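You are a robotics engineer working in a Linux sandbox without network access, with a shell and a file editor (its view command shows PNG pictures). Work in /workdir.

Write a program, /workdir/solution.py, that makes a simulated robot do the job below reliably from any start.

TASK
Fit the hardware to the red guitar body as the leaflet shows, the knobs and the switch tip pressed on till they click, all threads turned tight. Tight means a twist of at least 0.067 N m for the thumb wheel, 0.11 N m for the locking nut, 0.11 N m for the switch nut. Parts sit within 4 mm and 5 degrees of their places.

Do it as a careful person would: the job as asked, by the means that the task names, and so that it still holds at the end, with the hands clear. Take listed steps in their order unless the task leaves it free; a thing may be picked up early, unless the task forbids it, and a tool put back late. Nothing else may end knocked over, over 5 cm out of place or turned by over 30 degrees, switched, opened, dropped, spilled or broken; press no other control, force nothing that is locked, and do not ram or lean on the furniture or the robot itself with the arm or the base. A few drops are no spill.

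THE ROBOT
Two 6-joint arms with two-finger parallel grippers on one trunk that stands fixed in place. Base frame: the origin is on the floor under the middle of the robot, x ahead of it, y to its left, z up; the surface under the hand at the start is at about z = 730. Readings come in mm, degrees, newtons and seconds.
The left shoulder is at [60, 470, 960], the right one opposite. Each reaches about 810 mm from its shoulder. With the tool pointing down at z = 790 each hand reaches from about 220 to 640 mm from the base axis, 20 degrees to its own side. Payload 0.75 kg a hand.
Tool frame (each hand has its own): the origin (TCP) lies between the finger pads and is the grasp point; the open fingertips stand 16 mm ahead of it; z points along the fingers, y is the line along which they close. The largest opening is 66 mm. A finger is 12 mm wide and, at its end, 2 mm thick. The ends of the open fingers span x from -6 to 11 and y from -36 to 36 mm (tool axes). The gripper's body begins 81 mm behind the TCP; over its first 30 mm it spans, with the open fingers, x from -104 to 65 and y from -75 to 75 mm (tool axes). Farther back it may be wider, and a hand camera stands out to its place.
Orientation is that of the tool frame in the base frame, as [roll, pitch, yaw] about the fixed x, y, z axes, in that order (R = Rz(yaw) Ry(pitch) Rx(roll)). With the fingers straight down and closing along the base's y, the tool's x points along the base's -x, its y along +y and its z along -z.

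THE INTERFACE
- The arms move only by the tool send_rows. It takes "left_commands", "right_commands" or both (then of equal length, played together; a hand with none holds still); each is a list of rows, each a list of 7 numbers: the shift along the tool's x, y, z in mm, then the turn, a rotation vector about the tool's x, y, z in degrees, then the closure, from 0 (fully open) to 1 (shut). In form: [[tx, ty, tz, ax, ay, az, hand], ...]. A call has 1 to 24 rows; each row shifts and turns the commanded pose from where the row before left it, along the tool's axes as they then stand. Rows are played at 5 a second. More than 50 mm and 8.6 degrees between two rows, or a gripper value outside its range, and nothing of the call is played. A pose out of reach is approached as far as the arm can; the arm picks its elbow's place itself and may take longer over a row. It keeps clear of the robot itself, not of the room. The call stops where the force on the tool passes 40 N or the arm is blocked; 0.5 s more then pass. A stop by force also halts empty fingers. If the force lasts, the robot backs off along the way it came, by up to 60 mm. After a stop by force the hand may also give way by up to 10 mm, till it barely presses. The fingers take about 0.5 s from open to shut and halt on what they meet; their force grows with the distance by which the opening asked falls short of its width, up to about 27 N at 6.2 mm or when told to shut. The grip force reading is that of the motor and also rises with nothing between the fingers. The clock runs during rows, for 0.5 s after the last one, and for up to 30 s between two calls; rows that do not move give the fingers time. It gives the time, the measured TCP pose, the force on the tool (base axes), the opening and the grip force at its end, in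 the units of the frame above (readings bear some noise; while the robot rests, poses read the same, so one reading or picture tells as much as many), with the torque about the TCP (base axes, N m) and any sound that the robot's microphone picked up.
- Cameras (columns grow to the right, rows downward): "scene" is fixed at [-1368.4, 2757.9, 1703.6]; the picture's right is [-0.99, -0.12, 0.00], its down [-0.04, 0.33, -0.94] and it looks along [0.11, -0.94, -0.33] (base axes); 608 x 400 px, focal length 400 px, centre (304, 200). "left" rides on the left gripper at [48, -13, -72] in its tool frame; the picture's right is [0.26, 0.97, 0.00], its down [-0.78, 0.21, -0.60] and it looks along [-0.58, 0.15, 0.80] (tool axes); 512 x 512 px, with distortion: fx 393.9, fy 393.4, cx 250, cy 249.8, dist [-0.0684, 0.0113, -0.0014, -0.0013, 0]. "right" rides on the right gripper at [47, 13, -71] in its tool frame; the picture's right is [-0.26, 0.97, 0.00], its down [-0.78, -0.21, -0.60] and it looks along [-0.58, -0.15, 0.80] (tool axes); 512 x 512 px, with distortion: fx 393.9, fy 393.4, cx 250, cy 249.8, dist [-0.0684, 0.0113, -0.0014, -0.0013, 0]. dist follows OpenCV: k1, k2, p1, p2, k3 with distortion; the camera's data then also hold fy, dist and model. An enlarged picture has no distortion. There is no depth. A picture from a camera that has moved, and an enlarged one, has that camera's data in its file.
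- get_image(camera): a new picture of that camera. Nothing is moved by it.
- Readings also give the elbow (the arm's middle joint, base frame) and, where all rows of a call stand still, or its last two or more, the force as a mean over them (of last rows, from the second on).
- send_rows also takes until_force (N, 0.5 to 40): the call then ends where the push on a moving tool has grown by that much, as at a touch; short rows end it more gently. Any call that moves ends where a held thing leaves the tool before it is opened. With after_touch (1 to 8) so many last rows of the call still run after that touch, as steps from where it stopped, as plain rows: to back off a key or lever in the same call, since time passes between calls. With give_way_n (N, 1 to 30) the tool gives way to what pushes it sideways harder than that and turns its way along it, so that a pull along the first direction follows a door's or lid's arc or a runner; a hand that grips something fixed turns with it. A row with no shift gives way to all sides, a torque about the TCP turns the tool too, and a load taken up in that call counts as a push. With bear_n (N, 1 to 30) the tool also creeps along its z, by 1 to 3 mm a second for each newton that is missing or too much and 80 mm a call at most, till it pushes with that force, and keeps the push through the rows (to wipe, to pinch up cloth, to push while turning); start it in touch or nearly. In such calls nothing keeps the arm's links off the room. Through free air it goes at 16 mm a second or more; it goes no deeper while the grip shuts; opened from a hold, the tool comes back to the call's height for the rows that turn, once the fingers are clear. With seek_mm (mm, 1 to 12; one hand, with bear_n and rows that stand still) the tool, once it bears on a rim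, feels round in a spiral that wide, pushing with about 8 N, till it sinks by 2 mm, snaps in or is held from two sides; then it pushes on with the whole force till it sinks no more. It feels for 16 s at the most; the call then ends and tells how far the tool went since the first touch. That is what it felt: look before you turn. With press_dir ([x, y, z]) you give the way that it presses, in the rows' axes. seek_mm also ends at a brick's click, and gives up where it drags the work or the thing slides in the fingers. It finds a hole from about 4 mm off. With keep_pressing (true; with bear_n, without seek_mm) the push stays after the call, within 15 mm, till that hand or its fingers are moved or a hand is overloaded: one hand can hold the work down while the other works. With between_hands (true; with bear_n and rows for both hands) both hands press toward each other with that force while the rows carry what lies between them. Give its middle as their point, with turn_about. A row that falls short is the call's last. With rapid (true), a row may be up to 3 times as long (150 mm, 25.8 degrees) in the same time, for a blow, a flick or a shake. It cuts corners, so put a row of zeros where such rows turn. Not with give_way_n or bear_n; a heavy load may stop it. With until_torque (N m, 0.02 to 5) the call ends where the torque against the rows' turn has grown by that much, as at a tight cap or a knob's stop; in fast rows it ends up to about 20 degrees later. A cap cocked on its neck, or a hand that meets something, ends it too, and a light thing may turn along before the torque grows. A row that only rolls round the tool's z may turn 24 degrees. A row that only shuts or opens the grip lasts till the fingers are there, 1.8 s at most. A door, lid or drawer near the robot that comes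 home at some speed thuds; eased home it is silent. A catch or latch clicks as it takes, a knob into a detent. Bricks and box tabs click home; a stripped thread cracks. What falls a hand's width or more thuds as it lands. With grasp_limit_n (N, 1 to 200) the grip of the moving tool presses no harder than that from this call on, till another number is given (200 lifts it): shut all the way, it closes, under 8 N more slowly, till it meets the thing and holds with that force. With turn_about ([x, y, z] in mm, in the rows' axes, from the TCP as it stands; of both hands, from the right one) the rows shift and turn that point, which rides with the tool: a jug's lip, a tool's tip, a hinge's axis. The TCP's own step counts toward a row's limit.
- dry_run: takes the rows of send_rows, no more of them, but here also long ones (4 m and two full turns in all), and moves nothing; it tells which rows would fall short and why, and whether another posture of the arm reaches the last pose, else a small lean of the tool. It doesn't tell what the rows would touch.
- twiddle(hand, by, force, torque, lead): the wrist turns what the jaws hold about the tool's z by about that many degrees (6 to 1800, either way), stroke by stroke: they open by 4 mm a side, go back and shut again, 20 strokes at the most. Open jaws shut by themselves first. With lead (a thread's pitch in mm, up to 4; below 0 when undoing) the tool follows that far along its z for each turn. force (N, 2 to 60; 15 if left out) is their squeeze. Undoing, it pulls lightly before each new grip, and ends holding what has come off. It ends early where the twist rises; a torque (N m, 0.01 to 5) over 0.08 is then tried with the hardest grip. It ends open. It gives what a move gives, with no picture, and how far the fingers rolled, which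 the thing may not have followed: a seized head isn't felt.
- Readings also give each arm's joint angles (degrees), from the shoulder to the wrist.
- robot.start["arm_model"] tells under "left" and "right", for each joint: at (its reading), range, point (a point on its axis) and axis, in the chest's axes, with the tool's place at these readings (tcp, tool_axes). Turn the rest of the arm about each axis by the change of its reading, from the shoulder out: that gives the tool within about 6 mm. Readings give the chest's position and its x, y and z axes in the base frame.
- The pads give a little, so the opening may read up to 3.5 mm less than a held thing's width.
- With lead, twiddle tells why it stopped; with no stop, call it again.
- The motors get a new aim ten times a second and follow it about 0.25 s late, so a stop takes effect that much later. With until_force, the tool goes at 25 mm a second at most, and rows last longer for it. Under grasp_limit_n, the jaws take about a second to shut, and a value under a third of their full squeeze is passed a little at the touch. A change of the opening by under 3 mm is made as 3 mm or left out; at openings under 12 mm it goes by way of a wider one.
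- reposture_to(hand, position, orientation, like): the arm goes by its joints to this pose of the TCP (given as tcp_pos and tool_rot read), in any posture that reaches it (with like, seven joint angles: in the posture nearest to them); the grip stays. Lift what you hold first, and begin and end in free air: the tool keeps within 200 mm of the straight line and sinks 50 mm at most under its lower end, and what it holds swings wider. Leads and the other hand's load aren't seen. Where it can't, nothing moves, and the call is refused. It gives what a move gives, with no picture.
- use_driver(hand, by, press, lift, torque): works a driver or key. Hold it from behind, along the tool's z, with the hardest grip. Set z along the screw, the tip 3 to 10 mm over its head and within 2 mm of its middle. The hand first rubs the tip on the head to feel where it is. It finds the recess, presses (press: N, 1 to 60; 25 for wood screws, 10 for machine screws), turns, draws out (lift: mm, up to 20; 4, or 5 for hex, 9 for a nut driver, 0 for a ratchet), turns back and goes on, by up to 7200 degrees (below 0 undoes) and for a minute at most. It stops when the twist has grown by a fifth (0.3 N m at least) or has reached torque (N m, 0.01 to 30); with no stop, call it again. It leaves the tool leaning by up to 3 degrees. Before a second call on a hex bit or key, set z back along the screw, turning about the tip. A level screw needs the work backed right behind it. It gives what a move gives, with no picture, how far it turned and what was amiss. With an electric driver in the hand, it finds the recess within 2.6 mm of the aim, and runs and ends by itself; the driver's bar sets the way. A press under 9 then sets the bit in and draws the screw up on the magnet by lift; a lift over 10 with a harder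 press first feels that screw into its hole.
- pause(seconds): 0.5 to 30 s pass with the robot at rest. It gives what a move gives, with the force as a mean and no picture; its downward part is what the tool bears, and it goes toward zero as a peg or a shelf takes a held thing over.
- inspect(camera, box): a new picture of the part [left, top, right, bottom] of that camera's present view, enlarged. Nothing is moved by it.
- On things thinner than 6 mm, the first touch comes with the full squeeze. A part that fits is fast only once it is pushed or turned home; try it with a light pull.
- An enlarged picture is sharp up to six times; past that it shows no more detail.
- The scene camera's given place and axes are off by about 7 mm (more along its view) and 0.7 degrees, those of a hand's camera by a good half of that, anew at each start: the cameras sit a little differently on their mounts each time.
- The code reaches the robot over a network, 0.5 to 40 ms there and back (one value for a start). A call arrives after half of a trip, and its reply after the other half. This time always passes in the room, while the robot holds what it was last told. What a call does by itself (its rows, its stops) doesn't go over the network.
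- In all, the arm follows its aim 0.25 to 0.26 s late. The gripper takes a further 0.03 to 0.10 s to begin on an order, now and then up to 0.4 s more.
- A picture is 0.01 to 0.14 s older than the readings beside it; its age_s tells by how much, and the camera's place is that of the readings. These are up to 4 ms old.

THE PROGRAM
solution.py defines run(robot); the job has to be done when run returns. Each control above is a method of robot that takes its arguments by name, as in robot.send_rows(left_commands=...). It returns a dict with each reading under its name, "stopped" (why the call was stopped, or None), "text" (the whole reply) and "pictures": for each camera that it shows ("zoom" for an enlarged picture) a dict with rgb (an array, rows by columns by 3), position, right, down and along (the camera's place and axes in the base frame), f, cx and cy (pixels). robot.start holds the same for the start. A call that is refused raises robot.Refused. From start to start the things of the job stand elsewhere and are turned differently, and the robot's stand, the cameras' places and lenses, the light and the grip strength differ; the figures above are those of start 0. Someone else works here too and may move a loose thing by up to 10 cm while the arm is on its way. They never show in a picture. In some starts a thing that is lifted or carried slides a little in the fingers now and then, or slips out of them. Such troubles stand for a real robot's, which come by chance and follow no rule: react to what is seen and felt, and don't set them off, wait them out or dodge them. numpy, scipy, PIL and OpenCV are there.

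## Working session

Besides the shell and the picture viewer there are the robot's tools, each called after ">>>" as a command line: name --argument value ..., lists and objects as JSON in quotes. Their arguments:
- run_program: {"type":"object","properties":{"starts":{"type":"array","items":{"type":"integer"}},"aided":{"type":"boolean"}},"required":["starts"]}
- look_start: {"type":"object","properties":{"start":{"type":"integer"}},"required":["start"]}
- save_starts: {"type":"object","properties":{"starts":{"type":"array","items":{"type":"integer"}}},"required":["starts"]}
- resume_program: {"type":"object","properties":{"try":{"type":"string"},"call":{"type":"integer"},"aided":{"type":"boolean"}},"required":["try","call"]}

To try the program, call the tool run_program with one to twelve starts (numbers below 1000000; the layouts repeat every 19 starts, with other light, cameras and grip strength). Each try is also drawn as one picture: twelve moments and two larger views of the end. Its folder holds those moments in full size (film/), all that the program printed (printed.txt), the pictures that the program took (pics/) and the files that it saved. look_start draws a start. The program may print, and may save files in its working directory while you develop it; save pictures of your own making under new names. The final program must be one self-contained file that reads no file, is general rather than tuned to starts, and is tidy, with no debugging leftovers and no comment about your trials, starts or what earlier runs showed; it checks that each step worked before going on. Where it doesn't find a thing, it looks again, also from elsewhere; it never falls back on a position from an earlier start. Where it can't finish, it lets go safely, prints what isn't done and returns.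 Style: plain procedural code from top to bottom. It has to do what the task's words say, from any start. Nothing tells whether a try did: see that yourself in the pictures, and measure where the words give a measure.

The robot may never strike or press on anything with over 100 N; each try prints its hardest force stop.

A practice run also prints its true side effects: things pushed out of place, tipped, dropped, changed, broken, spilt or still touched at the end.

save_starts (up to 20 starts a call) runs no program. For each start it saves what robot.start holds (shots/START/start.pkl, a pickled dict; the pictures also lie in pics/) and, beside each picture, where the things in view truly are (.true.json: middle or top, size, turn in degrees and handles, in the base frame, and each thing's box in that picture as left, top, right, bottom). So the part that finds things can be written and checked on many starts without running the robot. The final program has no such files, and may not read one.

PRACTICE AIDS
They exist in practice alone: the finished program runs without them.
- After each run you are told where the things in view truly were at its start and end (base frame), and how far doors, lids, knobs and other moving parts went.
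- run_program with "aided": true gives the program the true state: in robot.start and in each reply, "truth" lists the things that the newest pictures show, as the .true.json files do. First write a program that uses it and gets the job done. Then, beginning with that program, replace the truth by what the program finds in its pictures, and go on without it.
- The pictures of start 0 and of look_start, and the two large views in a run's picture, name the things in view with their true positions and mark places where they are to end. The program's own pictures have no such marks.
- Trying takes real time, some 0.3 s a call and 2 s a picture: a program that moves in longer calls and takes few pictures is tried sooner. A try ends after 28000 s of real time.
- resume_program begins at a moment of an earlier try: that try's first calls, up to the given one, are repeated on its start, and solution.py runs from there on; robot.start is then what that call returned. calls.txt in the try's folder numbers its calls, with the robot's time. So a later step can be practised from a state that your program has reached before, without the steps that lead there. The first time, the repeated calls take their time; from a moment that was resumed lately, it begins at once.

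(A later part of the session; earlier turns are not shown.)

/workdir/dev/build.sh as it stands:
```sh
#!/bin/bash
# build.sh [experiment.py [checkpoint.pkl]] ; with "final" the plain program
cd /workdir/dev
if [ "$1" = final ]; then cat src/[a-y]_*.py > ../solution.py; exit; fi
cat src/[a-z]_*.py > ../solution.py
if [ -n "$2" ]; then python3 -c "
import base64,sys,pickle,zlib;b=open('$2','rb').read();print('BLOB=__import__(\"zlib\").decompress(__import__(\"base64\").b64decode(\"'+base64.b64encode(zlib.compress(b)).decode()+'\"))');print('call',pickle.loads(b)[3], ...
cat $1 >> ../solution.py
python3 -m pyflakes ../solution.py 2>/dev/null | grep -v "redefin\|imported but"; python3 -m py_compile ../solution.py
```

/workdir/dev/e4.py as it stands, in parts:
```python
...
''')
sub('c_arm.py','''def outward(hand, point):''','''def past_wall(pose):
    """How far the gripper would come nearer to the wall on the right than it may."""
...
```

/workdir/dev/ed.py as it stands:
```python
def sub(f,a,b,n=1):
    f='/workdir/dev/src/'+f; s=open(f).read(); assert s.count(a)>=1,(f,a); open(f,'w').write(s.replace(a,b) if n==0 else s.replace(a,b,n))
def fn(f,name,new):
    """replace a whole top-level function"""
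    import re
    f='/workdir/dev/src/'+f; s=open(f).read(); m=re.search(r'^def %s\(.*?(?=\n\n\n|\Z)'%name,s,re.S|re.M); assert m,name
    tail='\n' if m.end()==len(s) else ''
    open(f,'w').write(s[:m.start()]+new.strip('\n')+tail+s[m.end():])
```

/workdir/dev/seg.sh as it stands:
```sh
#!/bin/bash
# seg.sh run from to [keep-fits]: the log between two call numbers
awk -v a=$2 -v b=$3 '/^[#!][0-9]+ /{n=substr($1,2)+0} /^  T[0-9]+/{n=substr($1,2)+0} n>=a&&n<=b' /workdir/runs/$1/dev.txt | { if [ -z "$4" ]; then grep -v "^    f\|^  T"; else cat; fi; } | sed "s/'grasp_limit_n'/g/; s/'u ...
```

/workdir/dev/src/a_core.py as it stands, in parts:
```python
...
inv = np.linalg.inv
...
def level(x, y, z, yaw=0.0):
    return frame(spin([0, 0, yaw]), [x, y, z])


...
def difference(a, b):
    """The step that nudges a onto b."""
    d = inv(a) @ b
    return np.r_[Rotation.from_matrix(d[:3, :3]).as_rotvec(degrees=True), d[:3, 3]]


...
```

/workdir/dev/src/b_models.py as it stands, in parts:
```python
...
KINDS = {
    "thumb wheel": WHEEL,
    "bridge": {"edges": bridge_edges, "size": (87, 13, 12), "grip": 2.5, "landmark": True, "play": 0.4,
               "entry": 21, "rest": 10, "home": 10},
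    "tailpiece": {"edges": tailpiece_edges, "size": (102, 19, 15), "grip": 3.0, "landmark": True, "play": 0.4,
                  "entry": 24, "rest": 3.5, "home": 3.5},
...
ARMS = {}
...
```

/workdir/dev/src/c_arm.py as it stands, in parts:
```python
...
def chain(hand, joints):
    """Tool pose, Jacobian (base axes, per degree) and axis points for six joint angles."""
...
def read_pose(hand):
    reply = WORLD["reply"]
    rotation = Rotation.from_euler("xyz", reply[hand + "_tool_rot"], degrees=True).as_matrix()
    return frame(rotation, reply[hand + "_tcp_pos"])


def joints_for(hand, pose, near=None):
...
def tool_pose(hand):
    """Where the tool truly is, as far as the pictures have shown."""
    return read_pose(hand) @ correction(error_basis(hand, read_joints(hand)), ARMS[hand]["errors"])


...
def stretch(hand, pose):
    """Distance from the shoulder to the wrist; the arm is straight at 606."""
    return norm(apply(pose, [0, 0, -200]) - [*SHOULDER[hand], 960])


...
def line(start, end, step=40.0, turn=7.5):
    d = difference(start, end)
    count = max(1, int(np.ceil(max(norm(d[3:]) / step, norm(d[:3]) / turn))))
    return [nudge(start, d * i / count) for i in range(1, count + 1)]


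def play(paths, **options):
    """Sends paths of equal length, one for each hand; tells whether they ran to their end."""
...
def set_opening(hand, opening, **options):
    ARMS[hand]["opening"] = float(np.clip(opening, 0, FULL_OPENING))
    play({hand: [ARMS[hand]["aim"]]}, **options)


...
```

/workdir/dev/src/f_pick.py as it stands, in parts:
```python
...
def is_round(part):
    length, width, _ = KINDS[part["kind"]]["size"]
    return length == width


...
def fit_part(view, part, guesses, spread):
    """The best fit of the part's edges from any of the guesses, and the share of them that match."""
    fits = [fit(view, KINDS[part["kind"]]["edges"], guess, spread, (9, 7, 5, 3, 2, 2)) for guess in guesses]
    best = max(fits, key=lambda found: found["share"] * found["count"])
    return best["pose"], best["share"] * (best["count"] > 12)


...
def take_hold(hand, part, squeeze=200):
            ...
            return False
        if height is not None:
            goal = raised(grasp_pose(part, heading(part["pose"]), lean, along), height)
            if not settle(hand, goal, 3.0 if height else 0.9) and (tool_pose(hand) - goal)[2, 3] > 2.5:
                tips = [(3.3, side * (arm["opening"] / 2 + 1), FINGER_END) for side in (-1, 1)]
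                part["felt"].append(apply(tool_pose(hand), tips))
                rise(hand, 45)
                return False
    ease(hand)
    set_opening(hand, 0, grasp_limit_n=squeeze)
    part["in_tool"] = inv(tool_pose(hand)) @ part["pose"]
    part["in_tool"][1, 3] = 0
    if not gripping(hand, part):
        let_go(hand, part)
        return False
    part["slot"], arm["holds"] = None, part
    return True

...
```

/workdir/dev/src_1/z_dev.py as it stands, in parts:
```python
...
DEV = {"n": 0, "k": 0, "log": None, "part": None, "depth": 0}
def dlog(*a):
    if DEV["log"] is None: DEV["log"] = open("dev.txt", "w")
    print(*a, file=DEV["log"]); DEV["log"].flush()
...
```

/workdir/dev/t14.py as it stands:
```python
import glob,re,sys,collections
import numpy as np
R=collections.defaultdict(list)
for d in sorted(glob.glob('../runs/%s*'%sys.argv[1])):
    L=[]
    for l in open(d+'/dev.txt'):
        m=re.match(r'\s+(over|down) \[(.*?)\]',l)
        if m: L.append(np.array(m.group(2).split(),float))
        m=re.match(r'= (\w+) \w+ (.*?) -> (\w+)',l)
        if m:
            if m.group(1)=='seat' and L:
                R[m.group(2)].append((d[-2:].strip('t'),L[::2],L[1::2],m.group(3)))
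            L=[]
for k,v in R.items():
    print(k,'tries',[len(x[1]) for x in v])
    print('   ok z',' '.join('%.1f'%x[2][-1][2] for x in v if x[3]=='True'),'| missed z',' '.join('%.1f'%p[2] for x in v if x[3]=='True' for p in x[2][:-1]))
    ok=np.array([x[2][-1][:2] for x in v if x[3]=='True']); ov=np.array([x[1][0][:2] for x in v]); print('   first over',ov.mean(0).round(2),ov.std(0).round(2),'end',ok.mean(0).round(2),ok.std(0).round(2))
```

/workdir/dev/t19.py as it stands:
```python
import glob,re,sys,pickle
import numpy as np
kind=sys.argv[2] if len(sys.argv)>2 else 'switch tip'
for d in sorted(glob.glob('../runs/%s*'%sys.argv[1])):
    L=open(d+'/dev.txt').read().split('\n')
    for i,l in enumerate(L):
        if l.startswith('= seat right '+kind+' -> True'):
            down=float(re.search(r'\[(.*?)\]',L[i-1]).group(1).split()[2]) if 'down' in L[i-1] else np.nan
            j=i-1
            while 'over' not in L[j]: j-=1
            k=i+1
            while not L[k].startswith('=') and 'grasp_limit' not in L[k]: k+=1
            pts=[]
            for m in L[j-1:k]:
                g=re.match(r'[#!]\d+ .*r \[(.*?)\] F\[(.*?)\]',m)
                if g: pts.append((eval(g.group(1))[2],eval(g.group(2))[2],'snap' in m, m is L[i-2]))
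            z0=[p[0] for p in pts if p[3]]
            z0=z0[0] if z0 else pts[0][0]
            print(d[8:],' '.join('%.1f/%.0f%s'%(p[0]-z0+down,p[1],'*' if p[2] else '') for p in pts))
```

```bash
cd /workdir/dev; cat > e6.py <<'E'
from ed import *
fn('f_pick.py','check_hold','''
def check_hold(view, part):
    """Tells whether the part is between the fingers, and notes where the picture shows it."""
    if ARMS[view["hand"]]["holds"] is not part:
        return False
    guess = view["tool"] @ part["in_tool"]
    swivel = KINDS[part["kind"]].get("swivel", 0.5 if is_round(part) else 3)
    loose = [0.3, 2 * swivel, 0.1, 4, 1, 3]
    pose, share = fit_part(view, part, [guess], [0.3, swivel, 0.1 if is_round(part) else 1, 3, 1, 0.1])
    if share < (0.6 if is_round(part) else 0.75):
        slid = fit_part(view, part, [guess @ level(x, 0, z) for x in (0, -4, 4) for z in (0, -4, 4)], loose)
        pose, share = slid if slid[1] > share + 0.12 else (pose, share)
    elif abs(difference(guess, pose)[3]) > 1.2:
        pose, share = fit_part(view, part, [pose], loose)
    if share > 0.6:
        part["in_tool"] = inv(view["tool"]) @ pose
    return True
''')
E
python3 e6.py; ./build.sh x0.py; W=150 ./seg.sh 050_start17 361 376 1 | tail -24
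```

```text
 f0363 tailpiece 76 1.00 [-0.09 -0.48 0.08 -0.7 0.17 -1.69] [346.45 65.75 777.38] 55.3
 f0363 tailpiece 76 1.00 [-0.09 -0.51 0.1 1.2 0.18 -1.6 ] [346.39 65.67 777.47] 55.3
 f0363 tailpiece 91 0.65 [ 0.24 -1.61 -1.81 -0.75 0.32 -0.97] [353.16 75.62 778.1 ] 55.4
#364 607s r [345.6 57.3 804.3] F[0.6 2.0 2.4] o40.9/0.1 
 T365 [342.0 62.0 785.0] y-35.0 t1 |
 f0365 tailpiece 88 0.85 [ 0.01 0.05 0.25 -0.62 -0.08 -0. ] [345.28 64.31 779.07] 55.4
 f0365 tailpiece 89 0.98 [-0.08 -1.06 0.12 0.71 -0.22 -1.77] [346.15 65.32 777.3 ] 55.2
#366 609s r [345.3 58.9 796.0] F[1.1 0.7 2.5] o40.9/0.0 
#367 611s r [345.0 58.3 794.1] F[0.5 3.1 1.9] o40.9/0.0 
#368 613s r [347.2 57.6 796.7] F[0.0 2.3 3.1] o40.9/0.0 
#369 616s r [344.7 57.6 793.9] F[-0.1 -1.1 2.6] o40.9/0.0 
#370 618s r [344.9 58.5 795.0] F[-0.5 -2.9 2.5] o40.9/0.0 
 T371 [342.0 62.0 785.0] y-35.0 t1 |
 f0371 tailpiece 98 0.88 [ 0. -0.05 -0.17 1.25 -0.31 0. ] [347.11 66.17 777.3 ] 55.1
 f0371 tailpiece 96 0.94 [-0.13 -0.89 -0.02 0.69 -0.33 -0.1 ] [346.82 65.71 777.2 ] 55.2
#372 618s r [345.3 60.1 799.1] F[-5.7 -9.2 0.2] o40.9/0.0 
#373 620s {g: 200} r [345.6 60.0 799.3] F[1.1 1.4 1.5] o18.2/33.1 
#374 622s r [345.2 58.8 829.8] F[0.2 2.2 -5.3] o18.2/33.0 
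 T375 [340.0 62.0 816.0] y-36.0 t1 |
 f0375 tailpiece 65 0.52 [ 0. -2.24 0.33 -1.9 1.02 -0.01] [343.56 65.94 811.89] 55.5
 f0375 tailpiece 85 0.60 [ 0.02 -1.16 -0.06 3.9 -0.12 -4.02] [347.8 70.02 807.83] 55.1
 in tool [ 3.74 0. 19.19] [-11.41 0.16 -56.15]
= pick right tailpiece -> True calls 361-375 t=622 cpu 0.6
#376 626s r [351.3 -12.8 886.8] F[-1.1 -0.2 1.7] o18.2/32.7 
```

```bash
cd /workdir/dev; cat > e7.py <<'E'
from ed import *
fn('c_arm.py','ease','''
def ease(hand, share=1.0):
    """Takes that share of the load off the joints where they stand."""
    arm = ARMS[hand]
    load = joints_for(hand, arm["aim"]) - joints_for(hand, read_pose(hand)) - arm["lag"]
    return play({hand: line(arm["aim"], chain(hand, joints_for(hand, arm["aim"]) - share * load)[0])})
''')
sub('f_pick.py','''    ease(hand)
    set_opening(hand, 0, grasp_limit_n=squeeze)''','''    ease(hand, 0.4)
    set_opening(hand, 0, grasp_limit_n=squeeze)''')
sub('z_dev.py','def check_hold(view, part):','''_settle = settle
def settle(hand, pose, tolerance, *a):
    n = DEV["n"]; r = _settle(hand, pose, tolerance, *a); dlog("      settle", tolerance, r, DEV["n"] - n, difference(pose, tool_pose(hand)), pose[:3, 3].round(), "%.0f" % stretch(hand, pose)); return r
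def check_hold(view, part):''')
E
python3 e7.py; ./build.sh x0.py
```

```text
(no output)
```

>>> run_program --starts '[23,24,26,27,28,32,35,14,18,12,19,20]' --aided true

```text
start 23: the program ran to its end; ended at 1973 s after 1275 calls; force stops 0; side effects: none; picture: runs/053_start23/film.png
truly, at the start (base frame, mm): open-coil pickup middle [418.0, 263.0, 742.0], turned -75.0 degrees; pickup ring middle [621.0, -431.0, 749.0], turned -114.0 degrees; covered pickup middle [460.0, 329.0, 742.0], turned -87.0 degrees; pickup ring middle [581.0, -523.0, 749.0], turned -114.0 degrees; guitar bridge middle [719.0, 266.0, 736.0], turned -71.0 degrees; tailpiece middle [606.0, 302.0, 737.0], turned -98.0 degrees; switch washer middle [546.0, -377.0, 748.0], turned -114.0 degrees; thumb wheel middle [497.0, -340.0, 749.0], turned -114.0 degrees; locking nut middle [452.0, -443.0, 746.0], turned -114.0 degrees; thumb wheel middle [475.0, -391.0, 749.0], turned -114.0 degrees; locking nut middle [430.0, -494.0, 746.0], turned -114.0 degrees; volume knob middle [442.0, -316.0, 747.0], turned -114.0 degrees; volume knob middle [397.0, -419.0, 747.0], turned -114.0 degrees; tone knob middle [420.0, -367.0, 747.0], turned -114.0 degrees; tone knob middle [375.0, -470.0, 747.0], turned -114.0 degrees; switch nut middle [518.0, -441.0, 751.0], turned -114.0 degrees
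truly, at the end (base frame, mm): covered pickup middle [390.0, -183.0, 777.0], turned -76.0 degrees; pickup ring middle [390.0, -184.0, 782.0], turned -76.0 degrees; tailpiece middle [348.0, -6.0, 790.0], turned -77.0 degrees; locking nut middle [388.0, 2.0, 801.0], turned -74.0 degrees; valve middle [453.0, 475.0, 779.0], turned -90.0 degrees; valve holder middle [453.0, 475.0, 739.0], turned -90.0 degrees; parts board middle [517.0, -442.0, 740.0], turned -114.0 degrees; guitar body middle [367.0, -87.0, 769.0], turned -77.0 degrees; scrap tray middle [583.0, 460.0, 746.0], turned -90.0 degrees; valve cage middle [486.0, 690.0, 855.0], turned -90.0 degrees
Not done: switch tip

start 24: the program ran to its end; ended at 1752 s after 1148 calls; force stops 1, the hardest at 46 N; side effects: none; picture: runs/053_start24/film.png
truly, at the start (base frame, mm): open-coil pickup middle [412.0, 260.0, 742.0], turned -89.0 degrees; pickup ring middle [603.0, -355.0, 749.0], turned -95.0 degrees; covered pickup middle [499.0, 361.0, 742.0], turned -88.0 degrees; pickup ring middle [594.0, -455.0, 749.0], turned -95.0 degrees; guitar bridge middle [676.0, 246.0, 736.0], turned -94.0 degrees; tailpiece middle [705.0, 339.0, 737.0], turned -115.0 degrees; thumb wheel middle [456.0, -309.0, 749.0], turned -95.0 degrees; locking nut middle [447.0, -420.0, 746.0], turned -95.0 degrees; thumb wheel middle [451.0, -364.0, 749.0], turned -95.0 degrees; locking nut middle [442.0, -476.0, 746.0], turned -95.0 degrees; volume knob middle [396.0, -304.0, 747.0], turned -95.0 degrees; volume knob middle [387.0, -415.0, 747.0], turned -95.0 degrees; tone knob middle [392.0, -359.0, 747.0], turned -95.0 degrees; tone knob middle [382.0, -471.0, 747.0], turned -95.0 degrees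; switch nut middle [509.0, -397.0, 751.0], turned -95.0 degrees; switch tip middle [504.0, -462.0, 749.0], turned -95.0 degrees
truly, at the end (base frame, mm): covered pickup middle [388.0, -183.0, 777.0], turned -77.0 degrees; pickup ring middle [389.0, -183.0, 782.0], turned -77.0 degrees; tailpiece middle [348.0, -5.0, 790.0], turned -78.0 degrees; locking nut middle [387.0, 3.0, 801.0], turned -58.0 degrees; valve middle [453.0, 475.0, 779.0], turned -90.0 degrees; valve holder middle [453.0, 475.0, 739.0], turned -90.0 degrees; parts board middle [508.0, -402.0, 740.0], turned -93.0 degrees; guitar body middle [365.0, -86.0, 769.0], turned -77.0 degrees; scrap tray middle [583.0, 460.0, 746.0], turned -90.0 degrees; valve cage middle [486.0, 690.0, 855.0], turned -90.0 degrees
All parts are fitted.

start 26: the program ran to its end; ended at 1692 s after 1123 calls; force stops 0; side effects: none; picture: runs/053_start26/film.png
truly, at the start (base frame, mm): open-coil pickup middle [415.0, 256.0, 742.0], turned -75.0 degrees; pickup ring middle [642.0, -364.0, 749.0], turned -81.0 degrees; covered pickup middle [390.0, 346.0, 742.0], turned -59.0 degrees; pickup ring middle [658.0, -462.0, 749.0], turned -81.0 degrees; guitar bridge middle [522.0, 258.0, 736.0], turned -66.0 degrees; tailpiece middle [715.0, 299.0, 737.0], turned -101.0 degrees; switch washer middle [550.0, -359.0, 748.0], turned -81.0 degrees; thumb wheel middle [488.0, -355.0, 749.0], turned -81.0 degrees; locking nut middle [507.0, -465.0, 746.0], turned -81.0 degrees; thumb wheel middle [497.0, -410.0, 749.0], turned -81.0 degrees; locking nut middle [516.0, -520.0, 746.0], turned -81.0 degrees; volume knob middle [429.0, -365.0, 747.0], turned -81.0 degrees; volume knob middle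 [447.0, -475.0, 747.0], turned -81.0 degrees; tone knob middle [438.0, -420.0, 747.0], turned -81.0 degrees; tone knob middle [456.0, -530.0, 747.0], turned -81.0 degrees; switch nut middle [561.0, -428.0, 751.0], turned -81.0 degrees
truly, at the end (base frame, mm): covered pickup middle [395.0, -180.0, 777.0], turned -74.0 degrees; pickup ring middle [394.0, -181.0, 782.0], turned -74.0 degrees; tailpiece middle [343.0, -7.0, 789.0], turned -73.0 degrees; switch washer middle [309.0, -181.0, 778.0], turned -45.0 degrees; locking nut middle [382.0, 5.0, 800.0], turned -42.0 degrees; valve middle [453.0, 475.0, 779.0], turned -90.0 degrees; valve holder middle [453.0, 475.0, 739.0], turned -90.0 degrees; guitar body middle [366.0, -85.0, 769.0], turned -74.0 degrees; parts board middle [559.0, -428.0, 740.0], turned -80.0 degrees; scrap tray middle [583.0, 460.0, 746.0], turned -90.0 degrees; valve cage middle [486.0, 690.0, 855.0], turned -90.0 degrees
All parts are fitted.

start 27: the program ran to its end; ended at 1057 s after 674 calls; force stops 0; side effects: none; picture: runs/053_start27/film.png
truly, at the start (base frame, mm): open-coil pickup middle [498.0, 273.0, 742.0], turned -93.0 degrees; pickup ring middle [663.0, -393.0, 749.0], turned -99.0 degrees; covered pickup middle [377.0, 324.0, 742.0], turned -81.0 degrees; pickup ring middle [648.0, -492.0, 749.0], turned -99.0 degrees; guitar bridge middle [619.0, 256.0, 736.0], turned -88.0 degrees; tailpiece middle [597.0, 335.0, 737.0], turned -84.0 degrees; switch washer middle [577.0, -359.0, 748.0], turned -99.0 degrees; thumb wheel middle [520.0, -336.0, 749.0], turned -99.0 degrees; locking nut middle [503.0, -447.0, 746.0], turned -99.0 degrees; thumb wheel middle [512.0, -391.0, 749.0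], turned -99.0 degrees; locking nut middle [494.0, -502.0, 746.0], turned -99.0 degrees; volume knob middle [461.0, -327.0, 747.0], turned -99.0 degrees; volume knob middle [444.0, -437.0, 747.0], turned -99.0 degrees; tone knob middle [452.0, -382.0, 747.0], turned -99.0 degrees; tone knob middle [435.0, -493.0, 747.0], turned -99.0 degrees; switch nut middle [567.0, -428.0, 751.0], turned -99.0 degrees
truly, at the end (base frame, mm): open-coil pickup middle [498.0, 273.0, 742.0], turned -93.0 degrees; pickup ring middle [663.0, -393.0, 749.0], turned -99.0 degrees; covered pickup middle [377.0, 324.0, 742.0], turned -81.0 degrees; pickup ring middle [648.0, -492.0, 749.0], turned -99.0 degrees; tailpiece middle [335.0, -28.0, 789.0], turned -77.0 degrees; switch washer middle [577.0, -359.0, 748.0], turned -99.0 degrees; volume knob middle [461.0, -327.0, 747.0], turned -99.0 degrees; volume knob middle [444.0, -437.0, 747.0], turned -99.0 degrees; tone knob middle [452.0, -382.0, 747.0], turned -99.0 degrees; tone knob middle [435.0, -493.0, 747.0], turned -99.0 degrees; switch nut middle [567.0, -428.0, 751.0], turned -99.0 degrees; switch tip middle [557.0, -493.0, 749.0], turned -99.0 degrees; valve middle [453.0, 475.0, 779.0], turned -90.0 degrees; valve holder middle [453.0, 475.0, 739.0], turned -90.0 degrees; guitar body middle [353.0, -107.0, 769.0], turned -77.0 degrees; parts board middle [567.0, -428.0, 740.0], turned -99.0 degrees
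Not done: locking nut, open-coil pickup, covered pickup, switch washer, pickup ring, pickup ring, switch nut, volume knob, volume knob, tone knob, tone knob, switch tip

start 28: the program ran to its end; ended at 1655 s after 1104 calls; force stops 0; side effects: none; picture: runs/053_start28/film.png
truly, at the start (base frame, mm): open-coil pickup middle [501.0, 291.0, 742.0], turned -77.0 degrees; pickup ring middle [582.0, -377.0, 749.0], turned -82.0 degrees; covered pickup middle [378.0, 318.0, 742.0], turned -96.0 degrees; pickup ring middle [596.0, -476.0, 749.0], turned -82.0 degrees; guitar bridge middle [596.0, 237.0, 736.0], turned -94.0 degrees; tailpiece middle [581.0, 348.0, 737.0], turned -89.0 degrees; switch washer middle [490.0, -370.0, 748.0], turned -82.0 degrees; thumb wheel middle [428.0, -365.0, 749.0], turned -82.0 degrees; locking nut middle [445.0, -476.0, 746.0], turned -82.0 degrees; thumb wheel middle [437.0, -420.0, 749.0], turned -82.0 degrees; locking nut middle [453.0, -531.0, 746.0], turned -82.0 degrees; volume knob middle [369.0, -374.0, 747.0], turned -82.0 degrees; volume knob middle [385.0, -484.0, 747.0], turned -82.0 degrees; tone knob middle [377.0, -429.0, 747.0], turned -82.0 degrees; tone knob middle [393.0, -540.0, 747.0], turned -82.0 degrees; switch nut middle [500.0, -440.0, 751.0], turned -82.0 degrees
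truly, at the end (base frame, mm): covered pickup middle [395.0, -188.0, 777.0], turned -76.0 degrees; pickup ring middle [396.0, -187.0, 783.0], turned -76.0 degrees; tailpiece middle [351.0, -11.0, 790.0], turned -76.0 degrees; locking nut middle [390.0, -1.0, 801.0], turned -40.0 degrees; valve middle [453.0, 475.0, 779.0], turned -90.0 degrees; valve holder middle [453.0, 475.0, 739.0], turned -90.0 degrees; parts board middle [500.0, -439.0, 740.0], turned -82.0 degrees; guitar body middle [370.0, -91.0, 770.0], turned -76.0 degrees; scrap tray middle [583.0, 460.0, 746.0], turned -90.0 degrees; valve cage middle [486.0, 690.0, 855.0], turned -90.0 degrees
All parts are fitted.

start 32: the program ran to its end; ended at 1617 s after 1084 calls; force stops 0; side effects: none; picture: runs/053_start32/film.png
truly, at the start (base frame, mm): open-coil pickup middle [466.0, 252.0, 742.0], turned -96.0 degrees; pickup ring middle [615.0, -369.0, 749.0], turned -81.0 degrees; pickup ring middle [630.0, -467.0, 749.0], turned -81.0 degrees; guitar bridge middle [655.0, 259.0, 736.0], turned -80.0 degrees; tailpiece middle [574.0, 332.0, 737.0], turned -118.0 degrees; switch washer middle [523.0, -363.0, 748.0], turned -81.0 degrees; thumb wheel middle [461.0, -359.0, 749.0], turned -81.0 degrees; locking nut middle [479.0, -469.0, 746.0], turned -81.0 degrees; thumb wheel middle [470.0, -414.0, 749.0], turned -81.0 degrees; locking nut middle [488.0, -525.0, 746.0], turned -81.0 degrees; volume knob middle [402.0, -368.0, 747.0], turned -81.0 degrees; volume knob middle [420.0, -479.0, 747.0], turned -81.0 degrees; tone knob middle [411.0, -424.0, 747.0], turned -81.0 degrees; tone knob middle [428.0, -534.0, 747.0], turned -81.0 degrees; switch nut middle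 [534.0, -432.0, 751.0], turned -81.0 degrees; switch tip middle [544.0, -496.0, 749.0], turned -81.0 degrees
truly, at the end (base frame, mm): covered pickup middle [402.0, -186.0, 778.0], turned -74.0 degrees; pickup ring middle [402.0, -187.0, 783.0], turned -74.0 degrees; tailpiece middle [351.0, -10.0, 790.0], turned -75.0 degrees; valve middle [453.0, 475.0, 779.0], turned -90.0 degrees; valve holder middle [453.0, 475.0, 739.0], turned -90.0 degrees; parts board middle [532.0, -431.0, 740.0], turned -81.0 degrees; guitar body middle [373.0, -90.0, 770.0], turned -74.0 degrees; scrap tray middle [583.0, 460.0, 746.0], turned -90.0 degrees; burnt valve middle [486.0, 644.0, 833.0], turned -90.0 degrees; valve cage middle [486.0, 690.0, 855.0], turned -90.0 degrees; valve middle [486.0, 702.0, 833.0], turned -90.0 degrees
All parts are fitted.

start 35: the program ran to its end; ended at 1782 s after 1169 calls; force stops 0; side effects: none; picture: runs/053_start35/film.png
truly, at the start (base frame, mm): open-coil pickup middle [381.0, 250.0, 742.0], turned -97.0 degrees; pickup ring middle [544.0, -400.0, 749.0], turned -107.0 degrees; covered pickup middle [374.0, 339.0, 742.0], turned -90.0 degrees; pickup ring middle [515.0, -496.0, 749.0], turned -107.0 degrees; guitar bridge middle [553.0, 304.0, 736.0], turned -59.0 degrees; tailpiece middle [728.0, 233.0, 737.0], turned -89.0 degrees; switch washer middle [464.0, -355.0, 748.0], turned -107.0 degrees; thumb wheel middle [411.0, -324.0, 749.0], turned -107.0 degrees; locking nut middle [378.0, -431.0, 746.0], turned -107.0 degrees; thumb wheel middle [394.0, -377.0, 749.0], turned -107.0 degrees; locking nut middle [361.0, -484.0, 746.0], turned -107.0 degrees; volume knob middle [354.0, -306.0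, 747.0], turned -107.0 degrees; volume knob middle [320.0, -413.0, 747.0], turned -107.0 degrees; tone knob middle [337.0, -359.0, 747.0], turned -107.0 degrees; tone knob middle [304.0, -466.0, 747.0], turned -107.0 degrees; switch nut middle [443.0, -422.0, 751.0], turned -107.0 degrees
truly, at the end (base frame, mm): open-coil pickup middle [370.0, -95.0, 777.0], turned -80.0 degrees; pickup ring middle [370.0, -95.0, 782.0], turned -80.0 degrees; covered pickup middle [385.0, -187.0, 777.0], turned -80.0 degrees; pickup ring middle [385.0, -187.0, 782.0], turned -80.0 degrees; guitar bridge middle [361.0, -52.0, 795.0], turned -80.0 degrees; tailpiece middle [354.0, -6.0, 790.0], turned -80.0 degrees; switch washer middle [299.0, -176.0, 778.0], turned -72.0 degrees; locking nut middle [312.0, -14.0, 799.0], turned -58.0 degrees; volume knob middle [268.0, -57.0, 787.0], turned -103.0 degrees; volume knob middle [226.0, -23.0, 787.0], turned -118.0 degrees; tone knob middle [263.0, 20.0, 787.0], turned -103.0 degrees; tone knob middle [225.0, 51.0, 787.0], turned -108.0 degrees; parts board middle [443.0, -423.0, 740.0], turned -107.0 degrees; valve middle [453.0, 475.0, 779.0], turned -90.0 degrees; valve holder middle [453.0, 475.0, 739.0], turned -90.0 degrees; guitar body middle [367.0, -88.0, 769.0], turned -80.0 degrees
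All parts are fitted.

start 14: the program ran to its end; ended at 522 s after 303 calls; force stops 0; side effects: none; picture: runs/053_start14/film.png
truly, at the start (base frame, mm): open-coil pickup middle [506.0, 263.0, 742.0], turned -91.0 degrees; pickup ring middle [665.0, -342.0, 749.0], turned -87.0 degrees; covered pickup middle [475.0, 334.0, 742.0], turned -107.0 degrees; pickup ring middle [670.0, -442.0, 749.0], turned -87.0 degrees; guitar bridge middle [642.0, 250.0, 736.0], turned -88.0 degrees; tailpiece middle [641.0, 298.0, 737.0], turned -81.0 degrees; thumb wheel middle [513.0, -317.0, 749.0], turned -87.0 degrees; locking nut middle [519.0, -429.0, 746.0], turned -87.0 degrees; thumb wheel middle [516.0, -373.0, 749.0], turned -87.0 degrees; locking nut middle [523.0, -485.0, 746.0], turned -87.0 degrees; volume knob middle [453.0, -321.0, 747.0], turned -87.0 degrees; volume knob middle [460.0, -432.0, 747.0], turned -87.0 degrees; tone knob middle [456.0, -376.0, 747.0], turned -87.0 degrees; tone knob middle [463.0, -488.0, 747.0], turned -87.0 degrees; switch nut middle [578.0, -397.0, 751.0], turned -87.0 degrees; switch tip middle [581.0, -462.0, 749.0], turned -87.0 degrees
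truly, at the end (base frame, mm): open-coil pickup middle [506.0, 263.0, 742.0], turned -91.0 degrees; pickup ring middle [664.0, -342.0, 749.0], turned -87.0 degrees; covered pickup middle [475.0, 334.0, 742.0], turned -107.0 degrees; pickup ring middle [670.0, -442.0, 749.0], turned -86.0 degrees; guitar bridge middle [640.0, 263.0, 736.0], turned 93.0 degrees; tailpiece middle [641.0, 298.0, 737.0], turned -81.0 degrees; switch washer middle [573.0, -328.0, 748.0], turned -87.0 degrees; locking nut middle [519.0, -429.0, 746.0], turned -86.0 degrees; locking nut middle [522.0, -485.0, 746.0], turned -86.0 degrees; volume knob middle [452.0, -321.0, 747.0], turned -87.0 degrees; volume knob middle [459.0, -433.0, 747.0], turned -86.0 degrees; tone knob middle [456.0, -377.0, 747.0], turned -86.0 degrees; tone knob middle [462.0, -489.0, 747.0], turned -86.0 degrees; switch nut middle [577.0, -398.0, 751.0], turned -86.0 degrees; switch tip middle [581.0, -462.0, 749.0], turned -86.0 degrees; valve middle [453.0, 475.0, 779.0], turned -90.0 degrees
Not done: bridge, tailpiece, locking nut, locking nut, open-coil pickup, covered pickup, switch washer, pickup ring, pickup ring, switch nut, volume knob, volume knob, tone knob, tone knob, switch tip

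start 18: the program ran to its end; ended at 1700 s after 1133 calls; force stops 2, the hardest at 60 N; side effects: none; picture: runs/053_start18/film.png
truly, at the start (base frame, mm): open-coil pickup middle [503.0, 239.0, 742.0], turned -86.0 degrees; pickup ring middle [558.0, -380.0, 749.0], turned -102.0 degrees; covered pickup middle [364.0, 251.0, 742.0], turned -69.0 degrees; pickup ring middle [538.0, -478.0, 749.0], turned -102.0 degrees; guitar bridge middle [656.0, 240.0, 736.0], turned -89.0 degrees; tailpiece middle [569.0, 309.0, 737.0], turned -100.0 degrees; thumb wheel middle [419.0, -316.0, 749.0], turned -102.0 degrees; locking nut middle [396.0, -426.0, 746.0], turned -102.0 degrees; thumb wheel middle [407.0, -371.0, 749.0], turned -102.0 degrees; locking nut middle [384.0, -480.0, 746.0], turned -102.0 degrees; volume knob middle [360.0, -304.0, 747.0], turned -102.0 degrees; volume knob middle [337.0, -413.0, 747.0], turned -102.0 degrees; tone knob middle [348.0, -359.0, 747.0], turned -102.0 degrees; tone knob middle [325.0, -468.0, 747.0], turned -102.0 degrees; switch tip middle [447.0, -474.0, 749.0], turned -102.0 degrees; guitar body middle [557.0, -30.0, 770.0], turned -90.0 degrees
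truly, at the end (base frame, mm): covered pickup middle [372.0, -190.0, 777.0], turned -82.0 degrees; pickup ring middle [371.0, -191.0, 782.0], turned -82.0 degrees; tailpiece middle [346.0, -10.0, 790.0], turned -82.0 degrees; locking nut middle [387.0, -4.0, 801.0], turned -73.0 degrees; valve middle [453.0, 475.0, 779.0], turned -90.0 degrees; parts board middle [458.0, -418.0, 740.0], turned -100.0 degrees; valve holder middle [453.0, 475.0, 739.0], turned -90.0 degrees; guitar body middle [358.0, -91.0, 769.0], turned -82.0 degrees; scrap tray middle [583.0, 460.0, 746.0], turned -90.0 degrees; valve cage middle [486.0, 690.0, 855.0], turned -90.0 degrees
All parts are fitted.

start 12: the program ran to its end; ended at 1329 s after 836 calls; force stops 2, the hardest at 40 N; side effects: none; picture: runs/053_start12/film.png
truly, at the start (base frame, mm): open-coil pickup middle [476.0, 263.0, 742.0], turned -88.0 degrees; pickup ring middle [575.0, -355.0, 749.0], turned -80.0 degrees; covered pickup middle [500.0, 342.0, 742.0], turned -69.0 degrees; pickup ring middle [593.0, -453.0, 749.0], turned -80.0 degrees; guitar bridge middle [655.0, 254.0, 736.0], turned -93.0 degrees; tailpiece middle [701.0, 319.0, 737.0], turned -120.0 degrees; switch washer middle [483.0, -351.0, 748.0], turned -80.0 degrees; thumb wheel middle [422.0, -348.0, 749.0], turned -80.0 degrees; locking nut middle [441.0, -458.0, 746.0], turned -80.0 degrees; thumb wheel middle [431.0, -403.0, 749.0], turned -80.0 degrees; locking nut middle [451.0, -513.0, 746.0], turned -80.0 degrees; volume knob middle [363.0, -358.0, 747.0], turned -80.0 degrees; volume knob middle [382.0, -468.0, 747.0], turned -80.0 degrees; tone knob middle [372.0, -413.0, 747.0], turned -80.0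 degrees; tone knob middle [392.0, -523.0, 747.0], turned -80.0 degrees; switch nut middle [495.0, -420.0, 751.0], turned -80.0 degrees
truly, at the end (base frame, mm): open-coil pickup middle [476.0, 263.0, 742.0], turned -88.0 degrees; pickup ring middle [575.0, -369.0, 749.0], turned -81.0 degrees; covered pickup middle [500.0, 342.0, 742.0], turned -69.0 degrees; pickup ring middle [592.0, -469.0, 749.0], turned -80.0 degrees; guitar bridge middle [342.0, -86.0, 794.0], turned -82.0 degrees; tailpiece middle [335.0, -40.0, 789.0], turned -82.0 degrees; switch washer middle [483.0, -375.0, 748.0], turned -79.0 degrees; thumb wheel middle [379.0, -80.0, 786.0], turned -49.0 degrees; locking nut middle [376.0, -34.0, 800.0], turned -45.0 degrees; thumb wheel middle [305.0, -90.0, 785.0], turned -34.0 degrees; locking nut middle [450.0, -528.0, 746.0], turned -81.0 degrees; volume knob middle [362.0, -370.0, 747.0], turned -81.0 degrees; volume knob middle [382.0, -481.0, 747.0], turned -80.0 degrees; tone knob middle [372.0, -426.0, 747.0], turned -80.0 degrees; switch nut middle [495.0, -444.0, 751.0], turned -80.0 degrees; switch tip middle [506.0, -506.0, 749.0], turned -80.0 degrees
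Not done: locking nut, open-coil pickup, covered pickup, switch washer, pickup ring, pickup ring, switch nut, volume knob, volume knob, tone knob, tone knob, switch tip

start 19: the program ran to its end; ended at 1150 s after 699 calls; force stops 0; side effects: none; picture: runs/053_start19/film.png
truly, at the start (base frame, mm): open-coil pickup middle [470.0, 300.0, 742.0], turned -76.0 degrees; pickup ring middle [571.0, -372.0, 749.0], turned -79.0 degrees; covered pickup middle [360.0, 238.0, 742.0], turned -64.0 degrees; pickup ring middle [590.0, -470.0, 749.0], turned -79.0 degrees; guitar bridge middle [630.0, 283.0, 736.0], turned -60.0 degrees; tailpiece middle [742.0, 251.0, 737.0], turned -118.0 degrees; switch washer middle [479.0, -370.0, 748.0], turned -79.0 degrees; thumb wheel middle [417.0, -367.0, 749.0], turned -79.0 degrees; locking nut middle [438.0, -477.0, 746.0], turned -79.0 degrees; thumb wheel middle [428.0, -422.0, 749.0], turned -79.0 degrees; locking nut middle [449.0, -532.0, 746.0], turned -79.0 degrees; volume knob middle [358.0, -379.0, 747.0], turned -79.0 degrees; volume knob middle [380.0, -489.0, 747.0], turned -79.0 degrees; tone knob middle [369.0, -434.0, 747.0], turned -79.0 degrees; tone knob middle [390.0, -544.0, 747.0], turned -79.0 degrees; switch nut middle [492.0, -438.0, 751.0], turned -79.0 degrees
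truly, at the end (base frame, mm): open-coil pickup middle [470.0, 300.0, 742.0], turned -76.0 degrees; pickup ring middle [567.0, -398.0, 749.0], turned -76.0 degrees; covered pickup middle [360.0, 238.0, 742.0], turned -64.0 degrees; pickup ring middle [591.0, -495.0, 749.0], turned -76.0 degrees; tailpiece middle [334.0, -75.0, 789.0], turned -88.0 degrees; switch washer middle [475.0, -400.0, 748.0], turned -76.0 degrees; volume knob middle [355.0, -415.0, 747.0], turned -76.0 degrees; tone knob middle [369.0, -470.0, 747.0], turned -76.0 degrees; switch nut middle [492.0, -469.0, 751.0], turned -76.0 degrees; switch tip middle [507.0, -532.0, 749.0], turned -76.0 degrees; valve middle [453.0, 475.0, 779.0], turned -90.0 degrees; guitar body middle [336.0, -156.0, 769.0], turned -88.0 degrees; valve holder middle [453.0, 475.0, 739.0], turned -90.0 degrees; parts board middle [492.0, -469.0, 740.0], turned -76.0 degrees; scrap tray middle [583.0, 460.0, 746.0], turned -90.0 degrees; valve cage middle [486.0, 690.0, 855.0], turned -90.0 degrees
Not done: locking nut, locking nut, open-coil pickup, covered pickup, switch washer, pickup ring, pickup ring, switch nut, volume knob, volume knob, tone knob, tone knob, switch tip

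start 20: the program ran to its end; ended at 2615 s after 1783 calls; force stops 0; side effects: none; picture: runs/053_start20/film.png
truly, at the start (base frame, mm): open-coil pickup middle [457.0, 289.0, 742.0], turned -76.0 degrees; pickup ring middle [597.0, -354.0, 749.0], turned -75.0 degrees; covered pickup middle [340.0, 271.0, 742.0], turned -114.0 degrees; pickup ring middle [624.0, -450.0, 749.0], turned -75.0 degrees; guitar bridge middle [590.0, 253.0, 736.0], turned -97.0 degrees; tailpiece middle [652.0, 321.0, 737.0], turned -116.0 degrees; switch washer middle [505.0, -358.0, 748.0], turned -75.0 degrees; thumb wheel middle [443.0, -361.0, 749.0], turned -75.0 degrees; locking nut middle [473.0, -469.0, 746.0], turned -75.0 degrees; thumb wheel middle [458.0, -415.0, 749.0], turned -75.0 degrees; locking nut middle [488.0, -523.0, 746.0], turned -75.0 degrees; volume knob middle [386.0, -377.0, 747.0], turned -75.0 degrees; volume knob middle [415.0, -485.0, 747.0], turned -75.0 degrees; tone knob middle [401.0, -431.0, 747.0], turned -75.0 degrees; tone knob middle [430.0, -539.0, 747.0], turned -75.0 degrees; switch nut middle [524.0, -426.0, 751.0], turned -75.0 degrees
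truly, at the end (base frame, mm): open-coil pickup middle [457.0, 289.0, 742.0], turned -76.0 degrees; pickup ring middle [597.0, -353.0, 749.0], turned -75.0 degrees; covered pickup middle [340.0, 271.0, 742.0], turned -114.0 degrees; pickup ring middle [623.0, -450.0, 749.0], turned -75.0 degrees; tailpiece middle [342.0, -12.0, 789.0], turned -74.0 degrees; switch washer middle [504.0, -358.0, 748.0], turned -75.0 degrees; volume knob middle [385.0, -377.0, 747.0], turned -75.0 degrees; volume knob middle [415.0, -485.0, 747.0], turned -75.0 degrees; tone knob middle [400.0, -431.0, 747.0], turned -75.0 degrees; switch nut middle [523.0, -426.0, 751.0], turned -75.0 degrees; switch tip middle [540.0, -488.0, 749.0], turned -75.0 degrees; valve middle [453.0, 475.0, 779.0], turned -90.0 degrees; valve holder middle [453.0, 475.0, 739.0], turned -90.0 degrees; parts board middle [523.0, -425.0, 740.0], turned -75.0 degrees; guitar body middle [366.0, -91.0, 769.0], turned -73.0 degrees; scrap tray middle [583.0, 460.0, 746.0], turned -90.0 degrees
Not done: locking nut, open-coil pickup, covered pickup, switch washer, pickup ring, pickup ring, switch nut, volume knob, volume knob, tone knob, tone knob, switch tip
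```

```bash
cd /workdir/dev; python3 summ.py 053; python3 t14.py 053 | grep tries; python3 t19.py 053; cat > t24.py <<'E'
import glob,re,sys,collections,numpy as np
R=collections.defaultdict(list)
for d in sorted(glob.glob('../runs/%s*'%sys.argv[1])):
    for l in open(d+'/dev.txt'):
        m=re.match(r'\s+settle ([\d.]+) (\w+) (\d+) \[(.*?)\] \[(.*?)\] (\d+)',l)
        if m:
            p=np.array(m.group(5).split(),float); s=int(m.group(6))
            R[(m.group(1),'low' if p[2]<785 else 'high','far' if s>560 else 'near')].append((m.group(2)=='True',int(m.group(3))))
for k in sorted(R): a=np.array(R[k]); print(k,len(a),'ok %.2f strokes %.1f'%(a[:,0].mean(),a[:,1].mean()))
E
python3 t24.py 053
```

```text
053_start12 4:lnut[SLIP542 pull_tight-629 fasten-632 find+634 F645 seat-645 find+647 F661 R662 again+663 seat-664 find+666] 5:lnut FAIL[pick-742 again+744 find+746 pick-749 again+751 find+753 pick-756 again+758 find+760 pick-763 again+765 find+767 pick-770 again+772 find+774 pick-777 +25] 
053_start14 2:brg FAIL[SLIP291 pick-292 find-302] 
053_start18 prep[B52] 0:whl[pick-117 find+121] 12:vol[F959 pick-960 again+962 find+964 F967 pick-968 again+970 find+972] 
053_start19 3:tail[R316 pick-317 R323 pick-324 R330 pick-331] 4:lnut FAIL[run_down-485 fasten-488 find+499 SLIP508 pick-509 find+511 SLIP522 seat-522 find+524 SLIP536 seat-536 find+546 SLIP557 seat-557 find+561 SLIP572 +23] 
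053_start20 5:lnut FAIL[pick-491 again+493 find+497 run_down-607 fasten-610 find+613 pick-619 find+621 pick-625 find+627 seat-724 seat-846 seat-969 seat-1087 seat-1207 seat-1321 +4] 
053_start23 16:tip FAIL[press+1248 press+1259 fasten-1259 pick-1264 find-1274] 
053_start24 6:opu[SLIP675 seat-675] 12:vol[F964 pick-965 again+967 find+969 pick-978 find+980] 
053_start26 prep[B56] 3:tail[pick-330] 
053_start27 5:lnut FAIL[pick-500 again+502 find+504 SLIP516 seat-516 find+520 SLIP531 seat-531 find+533 SLIP542 pick-543 find+545 SLIP558 pick-559 find+561 SLIP570 +25] 
053_start28  
053_start32  
053_start35 prep[?1 ?2 ?4 ?6 ?8 ?9 ?11 ?13 ?15 ?17 ?19 ?21 ?23 ?25 ?27 ?29 ?31 ?32 ?34 ?36 ?38 ?40 ?41 ?42 ?43 ?44 ?45 ?46 ?47 ?48 ?49 ?50 ?51 ?52 ?53 ?55 ?56 ?57 ?58 ?59 ?60 ?61 ?62 ?63 ?64 ?65 ?66 ?67 ?68 ?70 ?71 ?72 ?73 ?74 ?75 ?76 ?77 ?78 ?79 ?80 ?81 ?82 ?83 ?84 ?85 ?86 ?88 ?89 ?90 ?91 ?92 ?93 ?94 ?95 ?96 ?97 ?99 ?100 ?101 ?102 ?103 ?104 ?105 ?106 ?107 ?109 ?110 ?111 ?112 ?113 ?114 ?115 ?116 ?117] 0:whl[?119 ?121 ?123 ?125 ?126 ?128 ?130 ?131 ?133 ?135 ?136 ?137 ?139 ?140 ?141 ?143 +60] 1:whl[?208 ?210 ?212 ?213 ?215 ?216 ?217 ?219 ?221 ?223 ?224 ?225 ?226 ?227 ?228 ?229 +54] 2:brg[?286 ?287 ?289 ?291 ?293 ?294 ?296 ?297 ?298 ?300 ?302 ?303 ?304 ?305 ?306 ?307 +26] 3:tail[?342 ?343 ?345 ?347 ?349 ?350 ?352 ?353 ?354 ?356 ?358 ?359 ?360 ?361 ?362 ?363 +45] 4:lnut[?422 ?424 ?426 ?427 ?428 ?430 ?431 ?432 ?434 ?436 ?438 ?439 ?440 ?441 ?442 ?443 +97] 5:lnut[?543 ?545 ?547 ?548 ?550 ?551 ?552 ?554 ?556 ?558 ?559 ?560 ?561 ?562 ?563 ?564 +83] 6:opu[?650 ?651 ?653 ?655 ?657 ?658 ?660 ?661 ?662 ?664 ?666 ?667 ?668 ?669 ?670 ?671 +25] 7:cpu[?705 ?706 ?708 ?710 pick-710 ?711 ?713 ?715 ?717 ?719 ?720 ?721 ?723 ?725 ?726 ?727 +29] 8:wsh[?765 ?767 ?769 ?770 ?772 ?773 ?774 ?776 ?778 ?780 ?781 ?782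 ?783 ?784 ?785 ?786 +7] 9:ring[?796 ?798 ?800 ?801 ?802 ?804 ?805 ?806 ?808 ?810 ?812 ?813 ?814 ?815 ?816 ?817 +8] 10:ring[?828 ?830 ?832 ?834 ?835 ?836 ?838 ?840 ?842 ?843 ?844 ?845 ?846 ?847 ?848 ?849 +4] 11:snut[?856 ?858 ?860 ?861 ?862 ?864 ?865 ?866 ?868 ?870 ?872 ?873 ?874 ?875 ?876 ?877 +82] 12:vol[?962 ?964 ?966 ?967 ?969 ?970 ?971 ?973 ?975 ?977 ?978 ?979 ?980 ?981 ?982 ?983 +8] 13:vol[?994 ?996 ?998 ?999 ?1000 ?1002 ?1003 ?1004 ?1006 ?1008 ?1010 ?1011 ?1012 ?1013 ?1014 ?1015 +12] 14:tone[?1030 ?1032 ?1034 ?1036 ?1037 ?1038 ?1040 ?1042 ?1044 ?1045 ?1046 ?1047 ?1048 ?1049 ?1050 ?1051 +14] 15:tone[?1068 ?1070 ?1072 ?1073 ?1074 ?1075 ?1077 ?1078 ?1079 ?1081 ?1083 ?1085 ?1086 ?1087 ?1088 ?1089 +12] 16:tip[?1104 ?1106 ?1108 ?1110 ?1111 ?1112 ?1114 ?1116 ?1118 ?1119 ?1120 ?1121 ?1122 ?1123 ?1124 ?1125 +35] ['?1169']
thumb wheel tries [1, 1, 1, 1, 1, 1, 1, 1, 1, 1, 1, 1, 1, 1, 1, 1, 1, 1, 1, 1, 1, 1, 1, 1]
bridge tries [1, 1, 1, 1, 1, 1, 1, 1, 1, 1, 1]
tailpiece tries [1, 1, 1, 1, 1, 1, 1, 1, 1, 1, 1]
locking nut tries [1, 1, 1, 1, 1, 8, 8, 8, 8, 8, 8, 8, 8, 8, 8, 8, 1, 1, 1, 1, 1, 1, 1, 1, 1, 1, 1, 1, 1]
open-coil pickup tries [2, 1, 1, 1, 1, 1, 1]
covered pickup tries [1, 2, 1, 1, 1, 1, 1]
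switch washer tries [1, 1, 1, 1, 1, 1, 1]
pickup ring tries [1, 1, 1, 1, 1, 1, 1, 1, 1, 1, 1, 1, 1, 1]
switch nut tries [1, 1, 1, 1, 1, 1, 1]
volume knob tries [1, 1, 1, 2, 1, 1, 1, 2, 1, 2, 1, 2, 1, 1]
tone knob tries [1, 1, 1, 2, 1, 1, 1, 1, 1, 1, 1, 1, 1, 1]
switch tip tries [1, 2, 1, 1, 1, 1, 4]
053_start18 nan/3 nan/3 nan/4 nan/4 nan/8 nan/10 nan/10 nan/12 nan/9* nan/-5
053_start23 nan/3 nan/3 nan/4 nan/4 nan/12 nan/13 nan/6 nan/13 nan/22 nan/20 nan/22 nan/19 nan/18 nan/-3
053_start24 nan/4 nan/4 nan/5 nan/7 nan/8 nan/10 nan/9 nan/10 nan/11* nan/-2
053_start26 nan/4 nan/3 nan/3 nan/6 nan/7 nan/9 nan/11 nan/12 nan/9* nan/-1
053_start28 nan/3 nan/4 nan/5 nan/8 nan/10 nan/10 nan/12 nan/8* nan/-3
053_start32 nan/3 nan/2 nan/6 nan/7 nan/9 nan/11 nan/14 nan/14 nan/13 nan/8* nan/-4
053_start35 nan/4 nan/3 nan/5 nan/7 nan/9 nan/13 nan/8 nan/7* nan/-4
('0.6', 'high', 'far') 11 ok 1.00 strokes 1.8
('0.6', 'high', 'near') 229 ok 0.99 strokes 2.8
('0.8', 'high', 'near') 2 ok 1.00 strokes 2.5
('0.9', 'high', 'far') 53 ok 1.00 strokes 2.1
('0.9', 'high', 'near') 31 ok 0.97 strokes 1.7
('0.9', 'low', 'far') 22 ok 1.00 strokes 2.5
('0.9', 'low', 'near') 123 ok 0.99 strokes 1.8
('1.1', 'high', 'far') 81 ok 0.86 strokes 1.8
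('1.1', 'high', 'near') 127 ok 0.99 strokes 1.8
('1.5', 'high', 'far') 48 ok 1.00 strokes 2.8
('1.5', 'high', 'near') 9 ok 1.00 strokes 1.1
('3.0', 'high', 'far') 54 ok 1.00 strokes 1.1
('3.0', 'high', 'near') 32 ok 0.97 strokes 1.0
('3.0', 'low', 'far') 25 ok 0.88 strokes 1.3
('3.0', 'low', 'near') 126 ok 0.98 strokes 1.1
```

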